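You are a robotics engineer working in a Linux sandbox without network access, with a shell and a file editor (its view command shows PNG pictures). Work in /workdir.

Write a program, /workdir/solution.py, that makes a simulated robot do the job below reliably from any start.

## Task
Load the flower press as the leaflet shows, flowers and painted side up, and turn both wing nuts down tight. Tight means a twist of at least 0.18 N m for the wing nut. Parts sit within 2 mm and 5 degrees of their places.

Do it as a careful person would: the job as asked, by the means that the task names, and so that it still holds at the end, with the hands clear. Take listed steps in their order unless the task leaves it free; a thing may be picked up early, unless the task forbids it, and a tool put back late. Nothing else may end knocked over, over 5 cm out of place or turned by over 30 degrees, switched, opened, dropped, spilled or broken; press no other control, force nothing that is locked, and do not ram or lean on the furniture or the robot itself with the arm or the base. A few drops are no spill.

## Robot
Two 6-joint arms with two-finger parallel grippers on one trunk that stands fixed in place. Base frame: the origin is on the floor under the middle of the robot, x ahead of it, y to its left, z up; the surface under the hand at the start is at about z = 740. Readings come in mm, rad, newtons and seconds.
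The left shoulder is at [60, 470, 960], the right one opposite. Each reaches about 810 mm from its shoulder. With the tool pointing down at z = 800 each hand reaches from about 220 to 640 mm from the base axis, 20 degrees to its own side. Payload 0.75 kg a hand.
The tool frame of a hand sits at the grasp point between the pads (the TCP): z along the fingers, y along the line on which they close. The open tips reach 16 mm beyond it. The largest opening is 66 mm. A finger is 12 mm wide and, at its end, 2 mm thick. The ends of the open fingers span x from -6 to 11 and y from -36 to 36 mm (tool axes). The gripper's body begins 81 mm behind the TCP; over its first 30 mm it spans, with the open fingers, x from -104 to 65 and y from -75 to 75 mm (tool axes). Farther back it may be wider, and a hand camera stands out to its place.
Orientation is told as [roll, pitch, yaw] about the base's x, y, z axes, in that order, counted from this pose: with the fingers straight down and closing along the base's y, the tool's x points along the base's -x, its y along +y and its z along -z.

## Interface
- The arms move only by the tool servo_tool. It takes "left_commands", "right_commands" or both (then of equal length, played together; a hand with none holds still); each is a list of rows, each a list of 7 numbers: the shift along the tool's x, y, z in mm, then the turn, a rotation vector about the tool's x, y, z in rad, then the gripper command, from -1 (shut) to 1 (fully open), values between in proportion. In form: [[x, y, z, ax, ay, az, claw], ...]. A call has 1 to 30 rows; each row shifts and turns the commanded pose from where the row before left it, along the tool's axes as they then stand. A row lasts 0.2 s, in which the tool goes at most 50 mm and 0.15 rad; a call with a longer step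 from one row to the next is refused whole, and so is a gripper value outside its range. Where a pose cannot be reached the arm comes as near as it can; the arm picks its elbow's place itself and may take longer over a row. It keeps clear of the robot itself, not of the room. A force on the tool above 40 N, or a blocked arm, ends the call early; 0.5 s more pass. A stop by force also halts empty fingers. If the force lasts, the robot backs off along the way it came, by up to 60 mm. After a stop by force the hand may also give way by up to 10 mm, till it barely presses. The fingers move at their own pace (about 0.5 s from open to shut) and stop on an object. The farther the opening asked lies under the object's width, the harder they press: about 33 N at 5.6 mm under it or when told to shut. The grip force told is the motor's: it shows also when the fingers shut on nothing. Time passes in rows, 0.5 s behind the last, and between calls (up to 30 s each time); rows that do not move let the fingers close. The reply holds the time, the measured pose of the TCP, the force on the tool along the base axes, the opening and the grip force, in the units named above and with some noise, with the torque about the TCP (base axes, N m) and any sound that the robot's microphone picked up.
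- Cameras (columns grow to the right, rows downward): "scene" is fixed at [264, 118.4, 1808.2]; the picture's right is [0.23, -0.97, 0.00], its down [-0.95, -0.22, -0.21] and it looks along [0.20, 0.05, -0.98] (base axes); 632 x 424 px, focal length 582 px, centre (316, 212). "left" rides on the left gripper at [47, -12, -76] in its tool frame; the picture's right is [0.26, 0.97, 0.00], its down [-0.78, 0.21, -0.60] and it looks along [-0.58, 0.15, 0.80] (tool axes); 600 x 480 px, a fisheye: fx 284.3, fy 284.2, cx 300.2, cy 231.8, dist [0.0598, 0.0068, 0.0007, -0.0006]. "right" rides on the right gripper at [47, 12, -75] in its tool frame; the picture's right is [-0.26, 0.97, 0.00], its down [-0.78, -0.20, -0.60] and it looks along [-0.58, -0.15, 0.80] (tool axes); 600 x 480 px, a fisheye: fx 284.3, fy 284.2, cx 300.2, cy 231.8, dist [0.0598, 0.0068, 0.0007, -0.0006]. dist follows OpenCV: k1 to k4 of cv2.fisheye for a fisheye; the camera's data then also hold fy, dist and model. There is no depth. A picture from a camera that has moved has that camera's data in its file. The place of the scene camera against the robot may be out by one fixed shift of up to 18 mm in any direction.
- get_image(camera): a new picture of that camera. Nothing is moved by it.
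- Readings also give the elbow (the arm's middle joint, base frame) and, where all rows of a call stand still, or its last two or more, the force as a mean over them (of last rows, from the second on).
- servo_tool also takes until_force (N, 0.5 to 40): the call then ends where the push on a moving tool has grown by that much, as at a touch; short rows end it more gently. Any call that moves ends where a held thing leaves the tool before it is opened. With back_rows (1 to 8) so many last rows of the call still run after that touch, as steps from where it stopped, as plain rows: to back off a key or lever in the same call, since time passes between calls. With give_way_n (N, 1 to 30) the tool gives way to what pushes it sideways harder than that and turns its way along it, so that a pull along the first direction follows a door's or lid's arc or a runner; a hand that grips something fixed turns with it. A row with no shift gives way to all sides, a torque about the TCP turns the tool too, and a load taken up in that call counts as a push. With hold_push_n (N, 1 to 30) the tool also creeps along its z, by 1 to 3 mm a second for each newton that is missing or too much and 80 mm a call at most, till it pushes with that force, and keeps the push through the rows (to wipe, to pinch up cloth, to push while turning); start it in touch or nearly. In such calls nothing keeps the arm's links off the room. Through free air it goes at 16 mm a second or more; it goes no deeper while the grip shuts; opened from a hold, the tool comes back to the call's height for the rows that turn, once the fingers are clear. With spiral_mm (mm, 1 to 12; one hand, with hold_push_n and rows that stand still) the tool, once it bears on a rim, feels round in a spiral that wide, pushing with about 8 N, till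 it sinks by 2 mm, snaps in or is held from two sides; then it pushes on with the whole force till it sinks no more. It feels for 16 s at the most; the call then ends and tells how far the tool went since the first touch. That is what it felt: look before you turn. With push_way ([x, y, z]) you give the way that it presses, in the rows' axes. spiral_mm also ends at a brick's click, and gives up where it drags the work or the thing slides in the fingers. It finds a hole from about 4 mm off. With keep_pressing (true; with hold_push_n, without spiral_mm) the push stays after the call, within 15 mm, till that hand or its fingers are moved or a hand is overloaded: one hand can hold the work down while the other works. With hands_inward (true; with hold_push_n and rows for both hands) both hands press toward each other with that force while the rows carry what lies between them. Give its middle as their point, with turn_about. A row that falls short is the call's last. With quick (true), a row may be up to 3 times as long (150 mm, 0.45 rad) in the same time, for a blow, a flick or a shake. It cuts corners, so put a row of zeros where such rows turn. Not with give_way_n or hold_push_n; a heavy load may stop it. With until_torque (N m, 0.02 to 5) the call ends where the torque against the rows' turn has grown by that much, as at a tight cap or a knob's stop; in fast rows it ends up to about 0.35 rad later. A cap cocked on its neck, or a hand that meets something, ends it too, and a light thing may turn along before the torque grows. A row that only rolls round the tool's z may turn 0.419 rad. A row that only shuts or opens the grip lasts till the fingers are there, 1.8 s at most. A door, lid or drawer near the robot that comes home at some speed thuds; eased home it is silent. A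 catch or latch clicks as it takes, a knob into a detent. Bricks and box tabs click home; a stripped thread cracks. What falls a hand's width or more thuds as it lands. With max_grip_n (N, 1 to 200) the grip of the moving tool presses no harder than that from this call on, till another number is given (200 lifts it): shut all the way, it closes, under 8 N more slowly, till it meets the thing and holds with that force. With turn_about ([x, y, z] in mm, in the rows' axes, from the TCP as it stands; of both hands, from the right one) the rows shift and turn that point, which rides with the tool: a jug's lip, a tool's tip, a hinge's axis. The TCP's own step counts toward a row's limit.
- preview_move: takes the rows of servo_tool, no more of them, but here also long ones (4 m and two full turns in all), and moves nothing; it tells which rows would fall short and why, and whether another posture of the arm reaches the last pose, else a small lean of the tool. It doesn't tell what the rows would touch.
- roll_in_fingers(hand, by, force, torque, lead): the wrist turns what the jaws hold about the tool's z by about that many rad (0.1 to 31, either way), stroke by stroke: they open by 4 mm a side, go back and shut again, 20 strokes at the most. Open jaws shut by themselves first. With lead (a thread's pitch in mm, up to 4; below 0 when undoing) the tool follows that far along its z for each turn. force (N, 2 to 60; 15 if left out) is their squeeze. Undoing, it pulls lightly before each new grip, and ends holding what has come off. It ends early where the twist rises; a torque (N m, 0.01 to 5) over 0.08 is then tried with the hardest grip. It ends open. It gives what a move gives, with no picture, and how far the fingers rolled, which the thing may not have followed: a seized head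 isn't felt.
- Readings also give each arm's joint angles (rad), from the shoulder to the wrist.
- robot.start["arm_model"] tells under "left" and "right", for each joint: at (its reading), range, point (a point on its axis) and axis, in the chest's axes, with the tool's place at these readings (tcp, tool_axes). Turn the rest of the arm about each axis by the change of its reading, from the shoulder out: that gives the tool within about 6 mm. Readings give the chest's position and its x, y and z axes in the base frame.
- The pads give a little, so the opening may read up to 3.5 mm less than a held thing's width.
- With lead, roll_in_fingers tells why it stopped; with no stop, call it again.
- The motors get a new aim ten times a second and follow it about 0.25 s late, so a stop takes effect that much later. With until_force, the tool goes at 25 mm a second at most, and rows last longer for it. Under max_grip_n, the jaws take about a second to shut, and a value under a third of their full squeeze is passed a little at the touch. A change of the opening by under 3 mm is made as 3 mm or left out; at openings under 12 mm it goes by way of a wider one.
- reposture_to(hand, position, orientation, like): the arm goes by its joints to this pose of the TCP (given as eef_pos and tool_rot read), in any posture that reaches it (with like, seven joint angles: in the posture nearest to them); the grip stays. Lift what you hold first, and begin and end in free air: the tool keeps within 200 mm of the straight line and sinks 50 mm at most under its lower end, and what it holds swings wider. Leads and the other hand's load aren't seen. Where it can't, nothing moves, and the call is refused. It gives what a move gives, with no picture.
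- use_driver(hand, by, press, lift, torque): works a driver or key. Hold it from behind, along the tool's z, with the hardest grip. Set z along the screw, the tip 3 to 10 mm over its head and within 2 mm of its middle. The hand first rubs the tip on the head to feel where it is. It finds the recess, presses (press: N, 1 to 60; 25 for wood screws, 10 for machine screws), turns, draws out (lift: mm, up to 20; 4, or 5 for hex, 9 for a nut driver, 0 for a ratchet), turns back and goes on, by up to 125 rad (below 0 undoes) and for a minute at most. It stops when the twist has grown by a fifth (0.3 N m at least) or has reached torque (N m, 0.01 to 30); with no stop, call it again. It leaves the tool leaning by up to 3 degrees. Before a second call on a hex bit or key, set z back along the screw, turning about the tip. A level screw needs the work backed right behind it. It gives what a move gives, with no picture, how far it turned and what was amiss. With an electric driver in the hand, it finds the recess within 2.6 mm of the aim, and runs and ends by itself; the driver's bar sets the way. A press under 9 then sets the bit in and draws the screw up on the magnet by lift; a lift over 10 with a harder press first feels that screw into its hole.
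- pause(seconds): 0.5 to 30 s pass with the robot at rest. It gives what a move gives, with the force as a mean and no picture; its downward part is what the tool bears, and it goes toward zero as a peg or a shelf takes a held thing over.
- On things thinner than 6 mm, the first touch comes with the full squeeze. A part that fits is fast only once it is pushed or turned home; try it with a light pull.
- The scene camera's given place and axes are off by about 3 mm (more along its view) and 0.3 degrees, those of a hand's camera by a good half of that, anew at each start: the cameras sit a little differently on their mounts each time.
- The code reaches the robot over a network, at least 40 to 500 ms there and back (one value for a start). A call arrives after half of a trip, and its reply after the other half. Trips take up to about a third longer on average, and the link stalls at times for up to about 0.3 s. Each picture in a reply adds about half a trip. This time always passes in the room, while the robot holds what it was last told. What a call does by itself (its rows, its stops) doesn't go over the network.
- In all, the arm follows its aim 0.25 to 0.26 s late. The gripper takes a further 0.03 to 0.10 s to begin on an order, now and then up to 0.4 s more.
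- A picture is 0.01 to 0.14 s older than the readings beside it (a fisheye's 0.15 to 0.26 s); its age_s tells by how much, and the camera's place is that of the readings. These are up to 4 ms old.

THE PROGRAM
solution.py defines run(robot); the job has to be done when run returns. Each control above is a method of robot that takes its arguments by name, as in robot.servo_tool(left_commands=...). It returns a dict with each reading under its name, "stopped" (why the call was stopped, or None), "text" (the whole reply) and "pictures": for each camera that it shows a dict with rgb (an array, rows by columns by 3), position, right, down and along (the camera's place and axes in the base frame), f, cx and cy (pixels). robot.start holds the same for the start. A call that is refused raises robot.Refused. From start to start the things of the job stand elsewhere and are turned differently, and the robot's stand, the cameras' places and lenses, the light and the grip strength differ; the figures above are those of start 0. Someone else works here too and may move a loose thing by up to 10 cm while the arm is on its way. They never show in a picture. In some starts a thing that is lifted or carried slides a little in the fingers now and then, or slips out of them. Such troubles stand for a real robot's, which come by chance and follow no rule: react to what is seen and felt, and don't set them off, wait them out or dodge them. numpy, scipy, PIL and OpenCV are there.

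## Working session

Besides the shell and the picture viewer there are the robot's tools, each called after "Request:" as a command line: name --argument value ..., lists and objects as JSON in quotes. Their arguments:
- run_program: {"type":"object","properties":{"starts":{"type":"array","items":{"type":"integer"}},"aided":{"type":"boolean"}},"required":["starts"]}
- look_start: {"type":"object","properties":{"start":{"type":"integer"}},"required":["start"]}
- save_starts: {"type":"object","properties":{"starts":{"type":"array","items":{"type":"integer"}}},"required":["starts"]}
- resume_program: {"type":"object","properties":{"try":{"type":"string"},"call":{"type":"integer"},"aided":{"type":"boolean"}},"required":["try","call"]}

Start 0 reads:
time: 0.0
left_eef_pos: [322.8, 146.7, 1018.3]
left_tool_rot: [0.01, 0.007, -0.002]
left_contact_force: [0.0, -0.2, -0.1]
left_torque: [-0.03, -0.05, 0.02]
left_width: 65.9
left_grip_force: 0.1
left_joint angles: [0.888, 0.208, 0.0, 1.44, 0.0, 1.506, 0.887]
left_elbow: [136.0, 376.8, 1241.2]
right_eef_pos: [278.4, -81.0, 1073.2]
right_tool_rot: [-0.011, 0.005, 0.0]
right_contact_force: [-0.2, 0.3, 0.2]
right_torque: [0.06, -0.05, 0.01]
right_width: 65.9
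right_grip_force: 0.1
right_joint angles: [1.059, 0.326, 0.0, 1.086, 0.0, 1.744, 1.058]
right_elbow: [135.0, -336.9, 1225.0]
chest position: [0.1, -0.0, 960.0]
chest axes: [[1.0, 0.0, 0.0], [0.0, 1.0, 0.0], [0.0, 0.0, 1.0]]
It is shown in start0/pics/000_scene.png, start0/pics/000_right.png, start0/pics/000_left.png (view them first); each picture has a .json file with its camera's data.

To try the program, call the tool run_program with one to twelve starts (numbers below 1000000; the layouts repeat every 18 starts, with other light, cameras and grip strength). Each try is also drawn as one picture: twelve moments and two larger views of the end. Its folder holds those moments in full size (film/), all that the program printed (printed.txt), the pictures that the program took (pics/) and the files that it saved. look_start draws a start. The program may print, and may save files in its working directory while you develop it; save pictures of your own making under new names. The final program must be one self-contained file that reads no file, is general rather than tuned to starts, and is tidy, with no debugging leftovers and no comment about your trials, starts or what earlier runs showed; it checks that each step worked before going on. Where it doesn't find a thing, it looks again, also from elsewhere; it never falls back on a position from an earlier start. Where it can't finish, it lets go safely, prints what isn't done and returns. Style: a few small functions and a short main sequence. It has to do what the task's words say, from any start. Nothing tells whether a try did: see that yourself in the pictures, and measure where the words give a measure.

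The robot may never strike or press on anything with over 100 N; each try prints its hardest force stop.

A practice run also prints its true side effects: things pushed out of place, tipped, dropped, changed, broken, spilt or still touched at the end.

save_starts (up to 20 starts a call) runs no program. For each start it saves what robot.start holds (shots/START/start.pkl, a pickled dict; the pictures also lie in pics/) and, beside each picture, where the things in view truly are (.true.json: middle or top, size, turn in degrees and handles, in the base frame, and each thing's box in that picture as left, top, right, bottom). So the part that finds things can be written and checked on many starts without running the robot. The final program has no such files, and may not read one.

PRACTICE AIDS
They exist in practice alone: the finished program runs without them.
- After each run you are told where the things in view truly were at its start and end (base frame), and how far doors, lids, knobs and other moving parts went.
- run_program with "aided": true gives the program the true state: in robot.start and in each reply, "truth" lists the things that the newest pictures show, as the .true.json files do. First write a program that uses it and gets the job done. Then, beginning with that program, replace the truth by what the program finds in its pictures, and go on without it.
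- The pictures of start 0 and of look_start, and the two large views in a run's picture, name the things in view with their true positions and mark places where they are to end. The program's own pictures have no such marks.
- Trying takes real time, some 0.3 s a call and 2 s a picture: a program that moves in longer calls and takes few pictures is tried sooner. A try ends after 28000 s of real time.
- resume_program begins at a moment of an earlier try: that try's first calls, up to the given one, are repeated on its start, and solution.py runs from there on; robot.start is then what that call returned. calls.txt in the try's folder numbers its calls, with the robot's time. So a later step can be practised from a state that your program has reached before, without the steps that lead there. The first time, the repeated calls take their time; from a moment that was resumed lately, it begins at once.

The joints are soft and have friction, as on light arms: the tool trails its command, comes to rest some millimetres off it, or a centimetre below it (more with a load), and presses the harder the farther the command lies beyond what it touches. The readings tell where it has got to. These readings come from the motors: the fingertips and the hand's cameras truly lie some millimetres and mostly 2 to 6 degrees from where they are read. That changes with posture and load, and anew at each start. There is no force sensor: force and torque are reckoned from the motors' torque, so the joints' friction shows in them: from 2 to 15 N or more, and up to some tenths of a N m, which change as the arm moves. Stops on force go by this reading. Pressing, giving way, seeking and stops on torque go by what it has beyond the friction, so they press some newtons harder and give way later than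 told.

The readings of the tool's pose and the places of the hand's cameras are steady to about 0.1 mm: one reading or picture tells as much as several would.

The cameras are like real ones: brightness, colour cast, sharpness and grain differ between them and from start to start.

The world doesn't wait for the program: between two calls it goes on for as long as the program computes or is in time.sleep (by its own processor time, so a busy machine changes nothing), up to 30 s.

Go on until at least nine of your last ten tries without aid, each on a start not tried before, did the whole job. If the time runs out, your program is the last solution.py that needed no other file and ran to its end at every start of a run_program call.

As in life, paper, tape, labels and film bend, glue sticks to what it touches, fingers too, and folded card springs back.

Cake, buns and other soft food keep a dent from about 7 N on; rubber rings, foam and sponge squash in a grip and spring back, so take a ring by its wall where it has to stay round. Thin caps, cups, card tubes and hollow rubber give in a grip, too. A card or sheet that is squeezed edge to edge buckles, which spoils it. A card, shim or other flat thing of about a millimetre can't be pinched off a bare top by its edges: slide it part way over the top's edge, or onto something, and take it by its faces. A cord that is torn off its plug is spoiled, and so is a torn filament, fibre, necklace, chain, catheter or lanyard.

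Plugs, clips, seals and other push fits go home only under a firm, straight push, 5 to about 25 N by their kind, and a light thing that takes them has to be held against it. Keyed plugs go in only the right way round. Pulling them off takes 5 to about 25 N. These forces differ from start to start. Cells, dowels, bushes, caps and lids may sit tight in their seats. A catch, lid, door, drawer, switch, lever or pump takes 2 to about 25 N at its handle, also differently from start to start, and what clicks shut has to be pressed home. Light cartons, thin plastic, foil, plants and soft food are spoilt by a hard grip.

```bash
cd /workdir && ls -laR . | head -50 && cat start0/pics/*.json
```

```text
.:
total 16
drwxr-xr-x  4 agent agent 4096 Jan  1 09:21 .
drwxr-xr-x 22 root  root  4096 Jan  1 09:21 ..
drwxr-xr-x  2 agent agent 4096 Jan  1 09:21 pics
drwxr-xr-x  3 agent agent 4096 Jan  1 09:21 start0

./pics:
total 8
drwxr-xr-x 2 agent agent 4096 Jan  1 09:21 .
drwxr-xr-x 4 agent agent 4096 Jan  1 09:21 ..

./start0:
total 12
drwxr-xr-x 3 agent agent 4096 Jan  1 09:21 .
drwxr-xr-x 4 agent agent 4096 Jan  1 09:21 ..
drwxr-xr-x 2 agent agent 4096 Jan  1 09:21 pics

./start0/pics:
total 1104
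drwxr-xr-x 2 agent agent   4096 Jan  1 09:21 .
drwxr-xr-x 3 agent agent   4096 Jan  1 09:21 ..
-rw-r--r-- 1 agent agent    272 Jan  1  1970 000_left.json
-rw-r--r-- 1 agent agent 378276 Jan  1  1970 000_left.png
-rw-r--r-- 1 agent agent    271 Jan  1  1970 000_right.json
-rw-r--r-- 1 agent agent 345429 Jan  1  1970 000_right.png
-rw-r--r-- 1 agent agent    195 Jan  1  1970 000_scene.json
-rw-r--r-- 1 agent agent 378464 Jan  1  1970 000_scene.png
{"position": [275.6, 132.3, 1094.3], "right": [-0.2557, 0.9667, 0.0121], "down": [0.7787, 0.1985, 0.5952], "along": [0.5729, 0.1616, -0.8036], "f": 284.3, "cx": 300.2, "cy": 231.8, "fy": 284.2, "dist": [0.0598, 0.0068, 0.0007, -0.0006], "model": "fisheye", "age_s": 0.229}{"position": [231.1, -67.7, 1148.9], "right": [0.2547, 0.967, -0.0105], "down": [0.7782, -0.1986, 0.596], "along": [0.5742, -0.1599, -0.803], "f": 284.3, "cx": 300.2, "cy": 231.8, "fy": 284.2, "dist": [0.0598, 0.0068, 0.0007, -0.0006], "model": "fisheye", "age_s": 0.237}{"position": [264.0, 118.4, 1808.2], "right": [0.2294, -0.9733, 0.0], "down": [-0.9517, -0.2243, -0.2096], "along": [0.204, 0.0481, -0.9778], "f": 582.5, "cx": 316.0, "cy": 212.0, "age_s": 0.022}
```

View /workdir/start0/pics/000_scene.png

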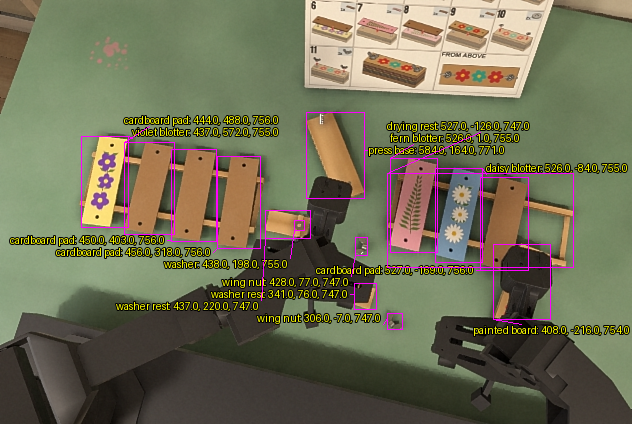

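View /workdir/start0/pics/000_right.png

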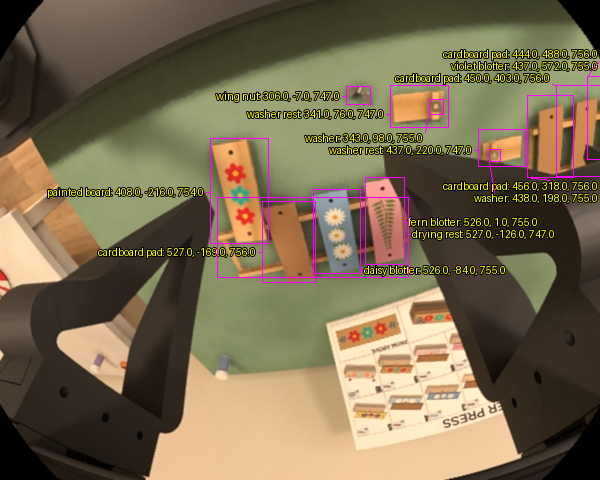

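View /workdir/start0/pics/000_left.png

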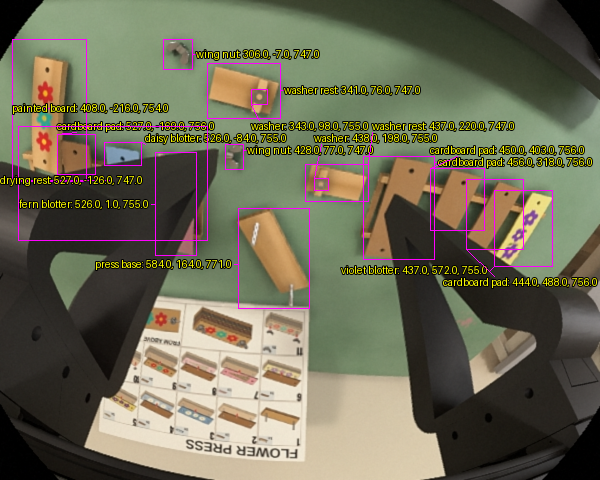

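Request:
save_starts --starts '[0,1,2,3,4,5,6,7,8,9,10,11,12,13,14,15,16,17]'

```text
shots/0: start.pkl, pics/000_scene.true.json, pics/000_right.true.json, pics/000_left.true.json
shots/1: start.pkl, pics/000_scene.true.json, pics/000_right.true.json, pics/000_left.true.json
shots/2: start.pkl, pics/000_scene.true.json, pics/000_right.true.json, pics/000_left.true.json
shots/3: start.pkl, pics/000_scene.true.json, pics/000_right.true.json, pics/000_left.true.json
shots/4: start.pkl, pics/000_scene.true.json, pics/000_right.true.json, pics/000_left.true.json
shots/5: start.pkl, pics/000_scene.true.json, pics/000_right.true.json, pics/000_left.true.json
shots/6: start.pkl, pics/000_scene.true.json, pics/000_right.true.json, pics/000_left.true.json
shots/7: start.pkl, pics/000_scene.true.json, pics/000_right.true.json, pics/000_left.true.json
shots/8: start.pkl, pics/000_scene.true.json, pics/000_right.true.json, pics/000_left.true.json
shots/9: start.pkl, pics/000_scene.true.json, pics/000_right.true.json, pics/000_left.true.json
shots/10: start.pkl, pics/000_scene.true.json, pics/000_right.true.json, pics/000_left.true.json
shots/11: start.pkl, pics/000_scene.true.json, pics/000_right.true.json, pics/000_left.true.json
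shots/12: start.pkl, pics/000_scene.true.json, pics/000_right.true.json, pics/000_left.true.json
shots/13: start.pkl, pics/000_scene.true.json, pics/000_right.true.json, pics/000_left.true.json
shots/14: start.pkl, pics/000_scene.true.json, pics/000_right.true.json, pics/000_left.true.json
shots/15: start.pkl, pics/000_scene.true.json, pics/000_right.true.json, pics/000_left.true.json
shots/16: start.pkl, pics/000_scene.true.json, pics/000_right.true.json, pics/000_left.true.json
shots/17: start.pkl, pics/000_scene.true.json, pics/000_right.true.json, pics/000_left.true.json
```

```bash
cd /workdir && ls -R shots | head -40; nproc; free -g; python3 -c "import cv2, scipy, numpy, sys; print(cv2.__version__, scipy.__version__, numpy.__version__, sys.version)"; pip list 2>/dev/null
```

```text
shots:
0
1
10
11
12
13
14
15
16
17
2
3
4
5
6
7
8
9

shots/0:
pics
start.pkl

shots/0/pics:
000_left.json
000_left.png
000_left.true.json
000_right.json
000_right.png
000_right.true.json
000_scene.json
000_scene.png
000_scene.true.json

shots/1:
pics
start.pkl

shots/1/pics:
2
               total        used        free      shared  buff/cache   available
Mem:               3           0           3           0           0           3
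Swap:              0           0           0
4.12.0 1.16.1 2.3.5 3.13.15 (main, Aug  5 2026, 12:25:43) [GCC 15.3.0]
```

```bash
cd /workdir && cat shots/0/pics/000_scene.true.json; echo; python3 -c "
import pickle
d=pickle.load(open('shots/0/start.pkl','rb'))
for k,v in d.items():
    if k=='pictures':
        for c,p in v.items(): print(c,{kk:(vv if kk!='rgb' else vv.shape) for kk,vv in p.items()})
    else: print(k,repr(v))
"
```

```text
{"time_s": 0.0, "things": [{"name": "press base", "centre": [584.0, 164.0, 771.0], "size": [170.0, 54.0, 62.0], "yaw": 34.0, "tilt": 0, "foot_top_z": [740.0, 802.0], "box": [306, 112, 364, 198]}, {"name": "cardboard pad", "centre": [456.0, 318.0, 756.0], "size": [170.0, 54.0, 4.0], "yaw": 6.0, "tilt": 0, "foot_top_z": [754.0, 758.0], "box": [217, 156, 260, 248]}, {"name": "daisy blotter", "centre": [526.0, -84.0, 755.0], "size": [170.0, 54.0, 3.0], "yaw": -1.0, "tilt": 0, "foot_top_z": [754.0, 757.0], "box": [435, 168, 482, 262]}, {"name": "cardboard pad", "centre": [527.0, -169.0, 756.0], "size": [170.0, 54.0, 4.0], "yaw": -2.0, "tilt": 0, "foot_top_z": [754.0, 758.0], "box": [480, 177, 528, 270]}, {"name": "violet blotter", "centre": [437.0, 572.0, 755.0], "size": [170.0, 54.0, 3.0], "yaw": 6.0, "tilt": 0, "foot_top_z": [754.0, 757.0], "box": [81, 136, 128, 227]}, {"name": "cardboard pad", "centre": [450.0, 403.0, 756.0], "size": [170.0, 54.0, 4.0], "yaw": 5.0, "tilt": 0, "foot_top_z": [754.0, 758.0], "box": [171, 149, 216, 241]}, {"name": "fern blotter", "centre": [526.0, 1.0, 755.0], "size": [170.0, 54.0, 3.0], "yaw": 0.0, "tilt": 0, "foot_top_z": [754.0, 757.0], "box": [390, 158, 437, 252]}, {"name": "cardboard pad", "centre": [444.0, 488.0, 756.0], "size": [170.0, 54.0, 4.0], "yaw": 3.0, "tilt": 0, "foot_top_z": [754.0, 758.0],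 "box": [124, 142, 174, 234]}, {"name": "painted board", "centre": [408.0, -216.0, 754.0], "size": [170.0, 54.0, 12.0], "yaw": 172.0, "tilt": 5, "foot_top_z": [740.0, 768.0], "box": [493, 244, 550, 319]}, {"name": "washer", "centre": [438.0, 198.0, 755.0], "size": [18.0, 18.0, 2.0], "yaw": -88.0, "tilt": 0, "foot_top_z": [754.0, 756.0], "box": [294, 220, 304, 230]}, {"name": "washer", "centre": [343.0, 98.0, 755.0], "size": [18.0, 18.0, 2.0], "yaw": -95.0, "tilt": 0, "foot_top_z": [754.0, 756.0]}, {"name": "wing nut", "centre": [428.0, 77.0, 747.0], "size": [34.0, 14.0, 18.0], "yaw": 176.0, "tilt": 90, "foot_top_z": [740.0, 754.0], "box": [355, 237, 367, 255]}, {"name": "wing nut", "centre": [306.0, -7.0, 747.0], "size": [34.0, 14.0, 18.0], "yaw": 52.0, "tilt": 90, "foot_top_z": [740.0, 754.0], "box": [387, 313, 402, 329]}, {"name": "washer rest", "centre": [341.0, 76.0, 747.0], "size": [78.0, 40.0, 14.0], "yaw": -95.0, "tilt": 0, "foot_top_z": [740.0, 754.0], "box": [354, 283, 376, 309]}, {"name": "washer rest", "centre": [437.0, 220.0, 747.0], "size": [78.0, 40.0, 14.0], "yaw": -88.0, "tilt": 0, "foot_top_z": [740.0, 754.0], "box": [265, 210, 310, 238]}, {"name": "drying rest", "centre": [527.0, -126.0, 747.0], "size": [330.0, 106.0, 14.0], "yaw": -89.0, "tilt": 0, "foot_top_z": [740.0, 754.0], "box": [387, 173, 573, 267]}]}
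stopped None
text 'time: 0.0\nleft_eef_pos: [322.8, 146.7, 1018.3]\nleft_tool_rot: [0.01, 0.007, -0.002]\nleft_contact_force: [0.0, -0.2, -0.1]\nleft_torque: [-0.03, -0.05, 0.02]\nleft_width: 65.9\nleft_grip_force: 0.1\nleft_joint angles: [0.888, 0.208, 0.0, 1.44, 0.0, 1.506, 0.887]\nleft_elbow: [136.0, 376.8, 1241.2]\nright_eef_pos: [278.4, -81.0, 1073.2]\nright_tool_rot: [-0.011, 0.005, 0.0]\nright_contact_force: [-0.2, 0.3, 0.2]\nright_torque: [0.06, -0.05, 0.01]\nright_width: 65.9\nright_grip_force: 0.1\nright_joint angles: [1.059, 0.326, 0.0, 1.086, 0.0, 1.744, 1.058]\nright_elbow: [135.0, -336.9, 1225.0]\nchest position: [0.1, -0.0, 960.0]\nchest axes: [[1.0, 0.0, 0.0], [0.0, 1.0, 0.0], [0.0, 0.0, 1.0]]'
time 0.0
left_eef_pos [322.8, 146.7, 1018.3]
left_tool_rot [0.01, 0.007, -0.002]
left_contact_force [0.0, -0.2, -0.1]
left_torque [-0.03, -0.05, 0.02]
left_width 65.9
left_grip_force 0.1
left_joint angles [0.888, 0.208, 0.0, 1.44, 0.0, 1.506, 0.887]
left_elbow [136.0, 376.8, 1241.2]
right_eef_pos [278.4, -81.0, 1073.2]
right_tool_rot [-0.011, 0.005, 0.0]
right_contact_force [-0.2, 0.3, 0.2]
right_torque [0.06, -0.05, 0.01]
right_width 65.9
right_grip_force 0.1
right_joint angles [1.059, 0.326, 0.0, 1.086, 0.0, 1.744, 1.058]
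right_elbow [135.0, -336.9, 1225.0]
chest position [0.1, -0.0, 960.0]
chest axes [[1.0, 0.0, 0.0], [0.0, 1.0, 0.0], [0.0, 0.0, 1.0]]
scene {'position': array([ 264. ,  118.4, 1808.2]), 'right': array([ 0.2294, -0.9733,  0.    ]), 'down': array([-0.9517, -0.2243, -0.2096]), 'along': array([ 0.204 ,  0.0481, -0.9778]), 'f': 582.5, 'cx': 316.0, 'cy': 212.0, 'age_s': 0.022, 'rgb': (424, 632, 3)}
right {'position': array([ 231.1,  -67.7, 1148.9]), 'right': array([ 0.2547,  0.967 , -0.0105]), 'down': array([ 0.7782, -0.1986,  0.596 ]), 'along': array([ 0.5742, -0.1599, -0.803 ]), 'f': 284.3, 'cx': 300.2, 'cy': 231.8, 'fy': 284.2, 'dist': array([ 0.0598,  0.0068,  0.0007, -0.0006]), 'model': 'fisheye', 'age_s': 0.237, 'rgb': (480, 600, 3)}
left {'position': array([ 275.6,  132.3, 1094.3]), 'right': array([-0.2557,  0.9667,  0.0121]), 'down': array([0.7787, 0.1985, 0.5952]), 'along': array([ 0.5729,  0.1616, -0.8036]), 'f': 284.3, 'cx': 300.2, 'cy': 231.8, 'fy': 284.2, 'dist': array([ 0.0598,  0.0068,  0.0007, -0.0006]), 'model': 'fisheye', 'age_s': 0.229, 'rgb': (480, 600, 3)}
arm_model {'left': {'at': [0.88872, 0.20769, 0.0, 1.44059, -0.00017, 1.50657, 0.8868], 'range': [[-3.05433, 3.05433], [-1.81514, 1.22173], [0.0, 0.0], [0.03491, 3.10669], [-3.05433, 3.05433], [-1.8326, 2.19911], [-3.05433, 3.05433]], 'point': [[60.0, 470.0, -48.0], [60.0, 470.0, 0.0], [60.0, 470.0, 0.0], [135.7, 376.7, 281.3], [261.4, 222.0, 265.8], [324.3, 144.6, 258.1], [323.4, 145.6, 153.3]], 'axis': [[0.0, 0.0, -1.0], [0.7763, 0.6304, 0.0], [0.0, 0.0, 0.0], [0.7763, 0.6304, 0.0], [-0.6285, 0.774, 0.0774], [0.7763, 0.6303, 0.0002], [0.0082, -0.0103, 0.9999]], 'slides': [False, False, False, False, False, False, False], 'tcp': [322.7, 146.6, 58.3], 'tool_axes': [[-1.0, 0.0011, 0.0074], [0.0012, 0.9999,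 0.0103], [-0.0074, 0.0103, -0.9999]]}, 'right': {'at': [1.05941, 0.3262, 0.0, 1.0849, 0.0007, 1.74306, 1.05802], 'range': [[-3.05433, 3.05433], [-1.81514, 1.22173], [0.0, 0.0], [0.03491, 3.10669], [-3.05433, 3.05433], [-1.8326, 2.19911], [-3.05433, 3.05433]], 'point': [[60.0, -470.0, -48.1], [60.0, -470.0, 0.0], [60.0, -470.0, 0.0], [134.7, -337.0, 265.1], [231.3, -164.8, 296.9], [279.6, -78.7, 312.8], [278.9, -79.8, 208.1]], 'axis': [[0.0, 0.0, 1.0], [-0.872, 0.4895, 0.0], [0.0, 0.0, 0.0], [-0.872, 0.4895, 0.0], [0.4832, 0.8609, 0.159], [-0.8721, 0.4894, 0.0006], [-0.0067, -0.0106, -0.9999]], 'slides': [False, False, False, False, False, False, False], 'tcp': [278.4, -80.8, 113.1], 'tool_axes': [[-1.0, -0.0006, 0.0059], [-0.0006, 0.9999, -0.0106], [-0.0059, -0.0106, -0.9999]]}}
```

```bash
cd /workdir && python3 -c "
from PIL import Image
for g in range(3):
    W=Image.new('RGB',(632*3,424*2))
    for i in range(6):
        W.paste(Image.open(f'shots/{g*6+i}/pics/000_scene.png'),(632*(i%3),424*(i//3)))
    W.save(f'pics/scenes{g}.png')
"
```

```text
(no output)
```

View /workdir/pics/scenes0.png

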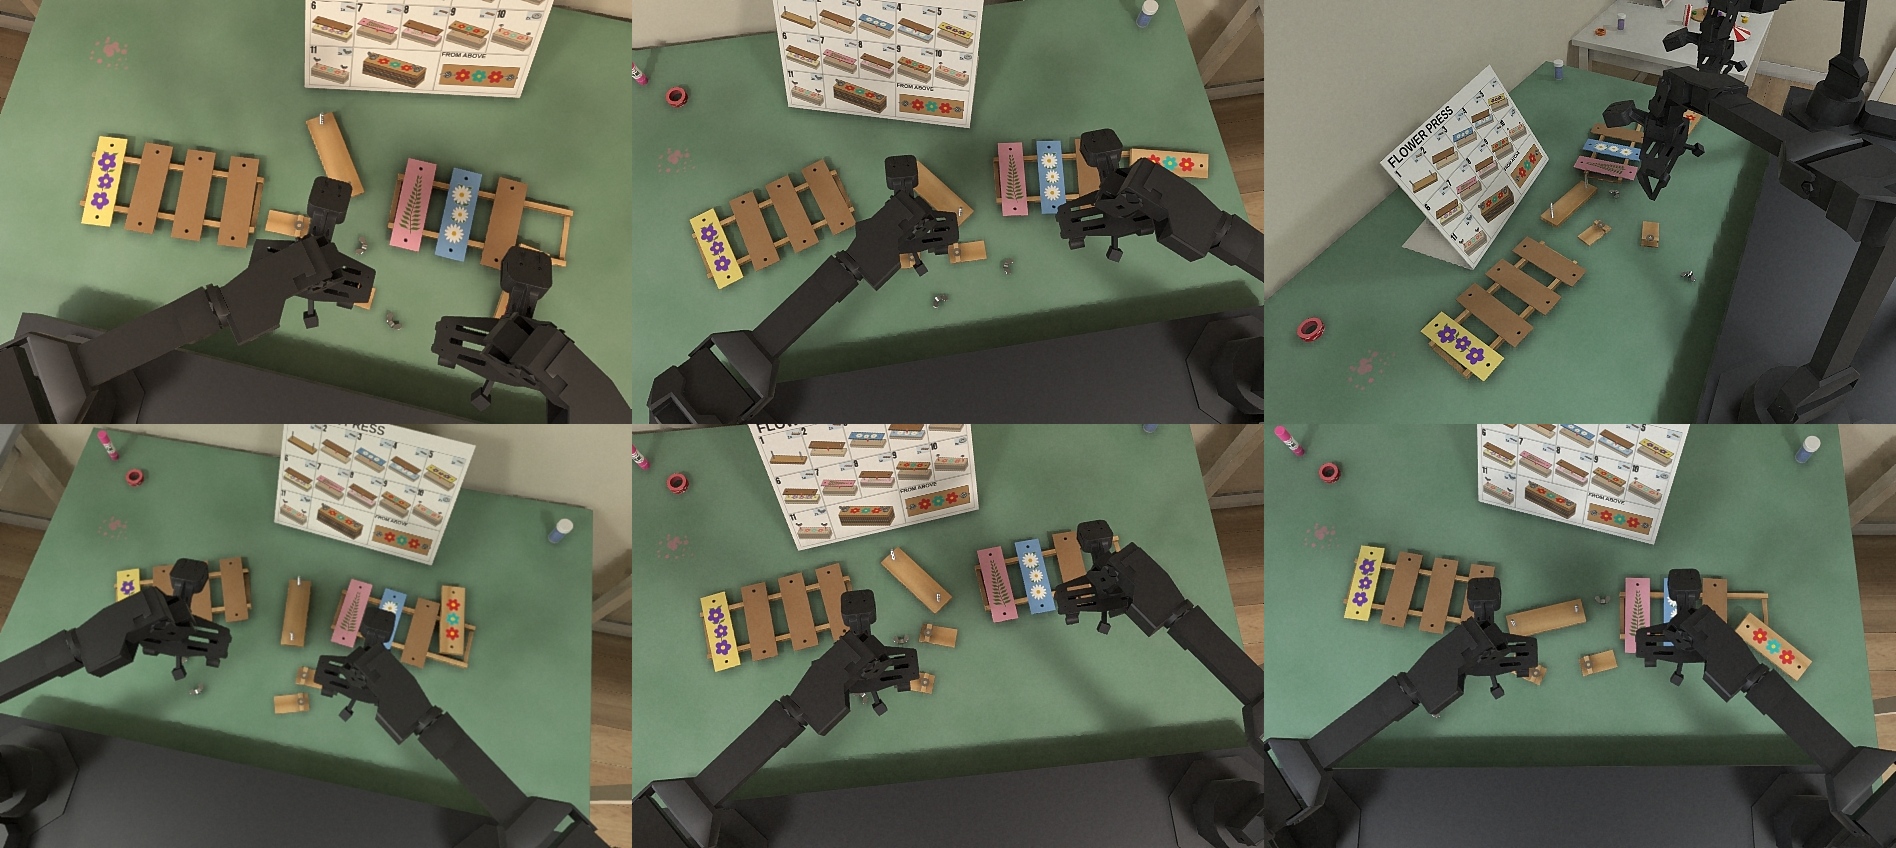

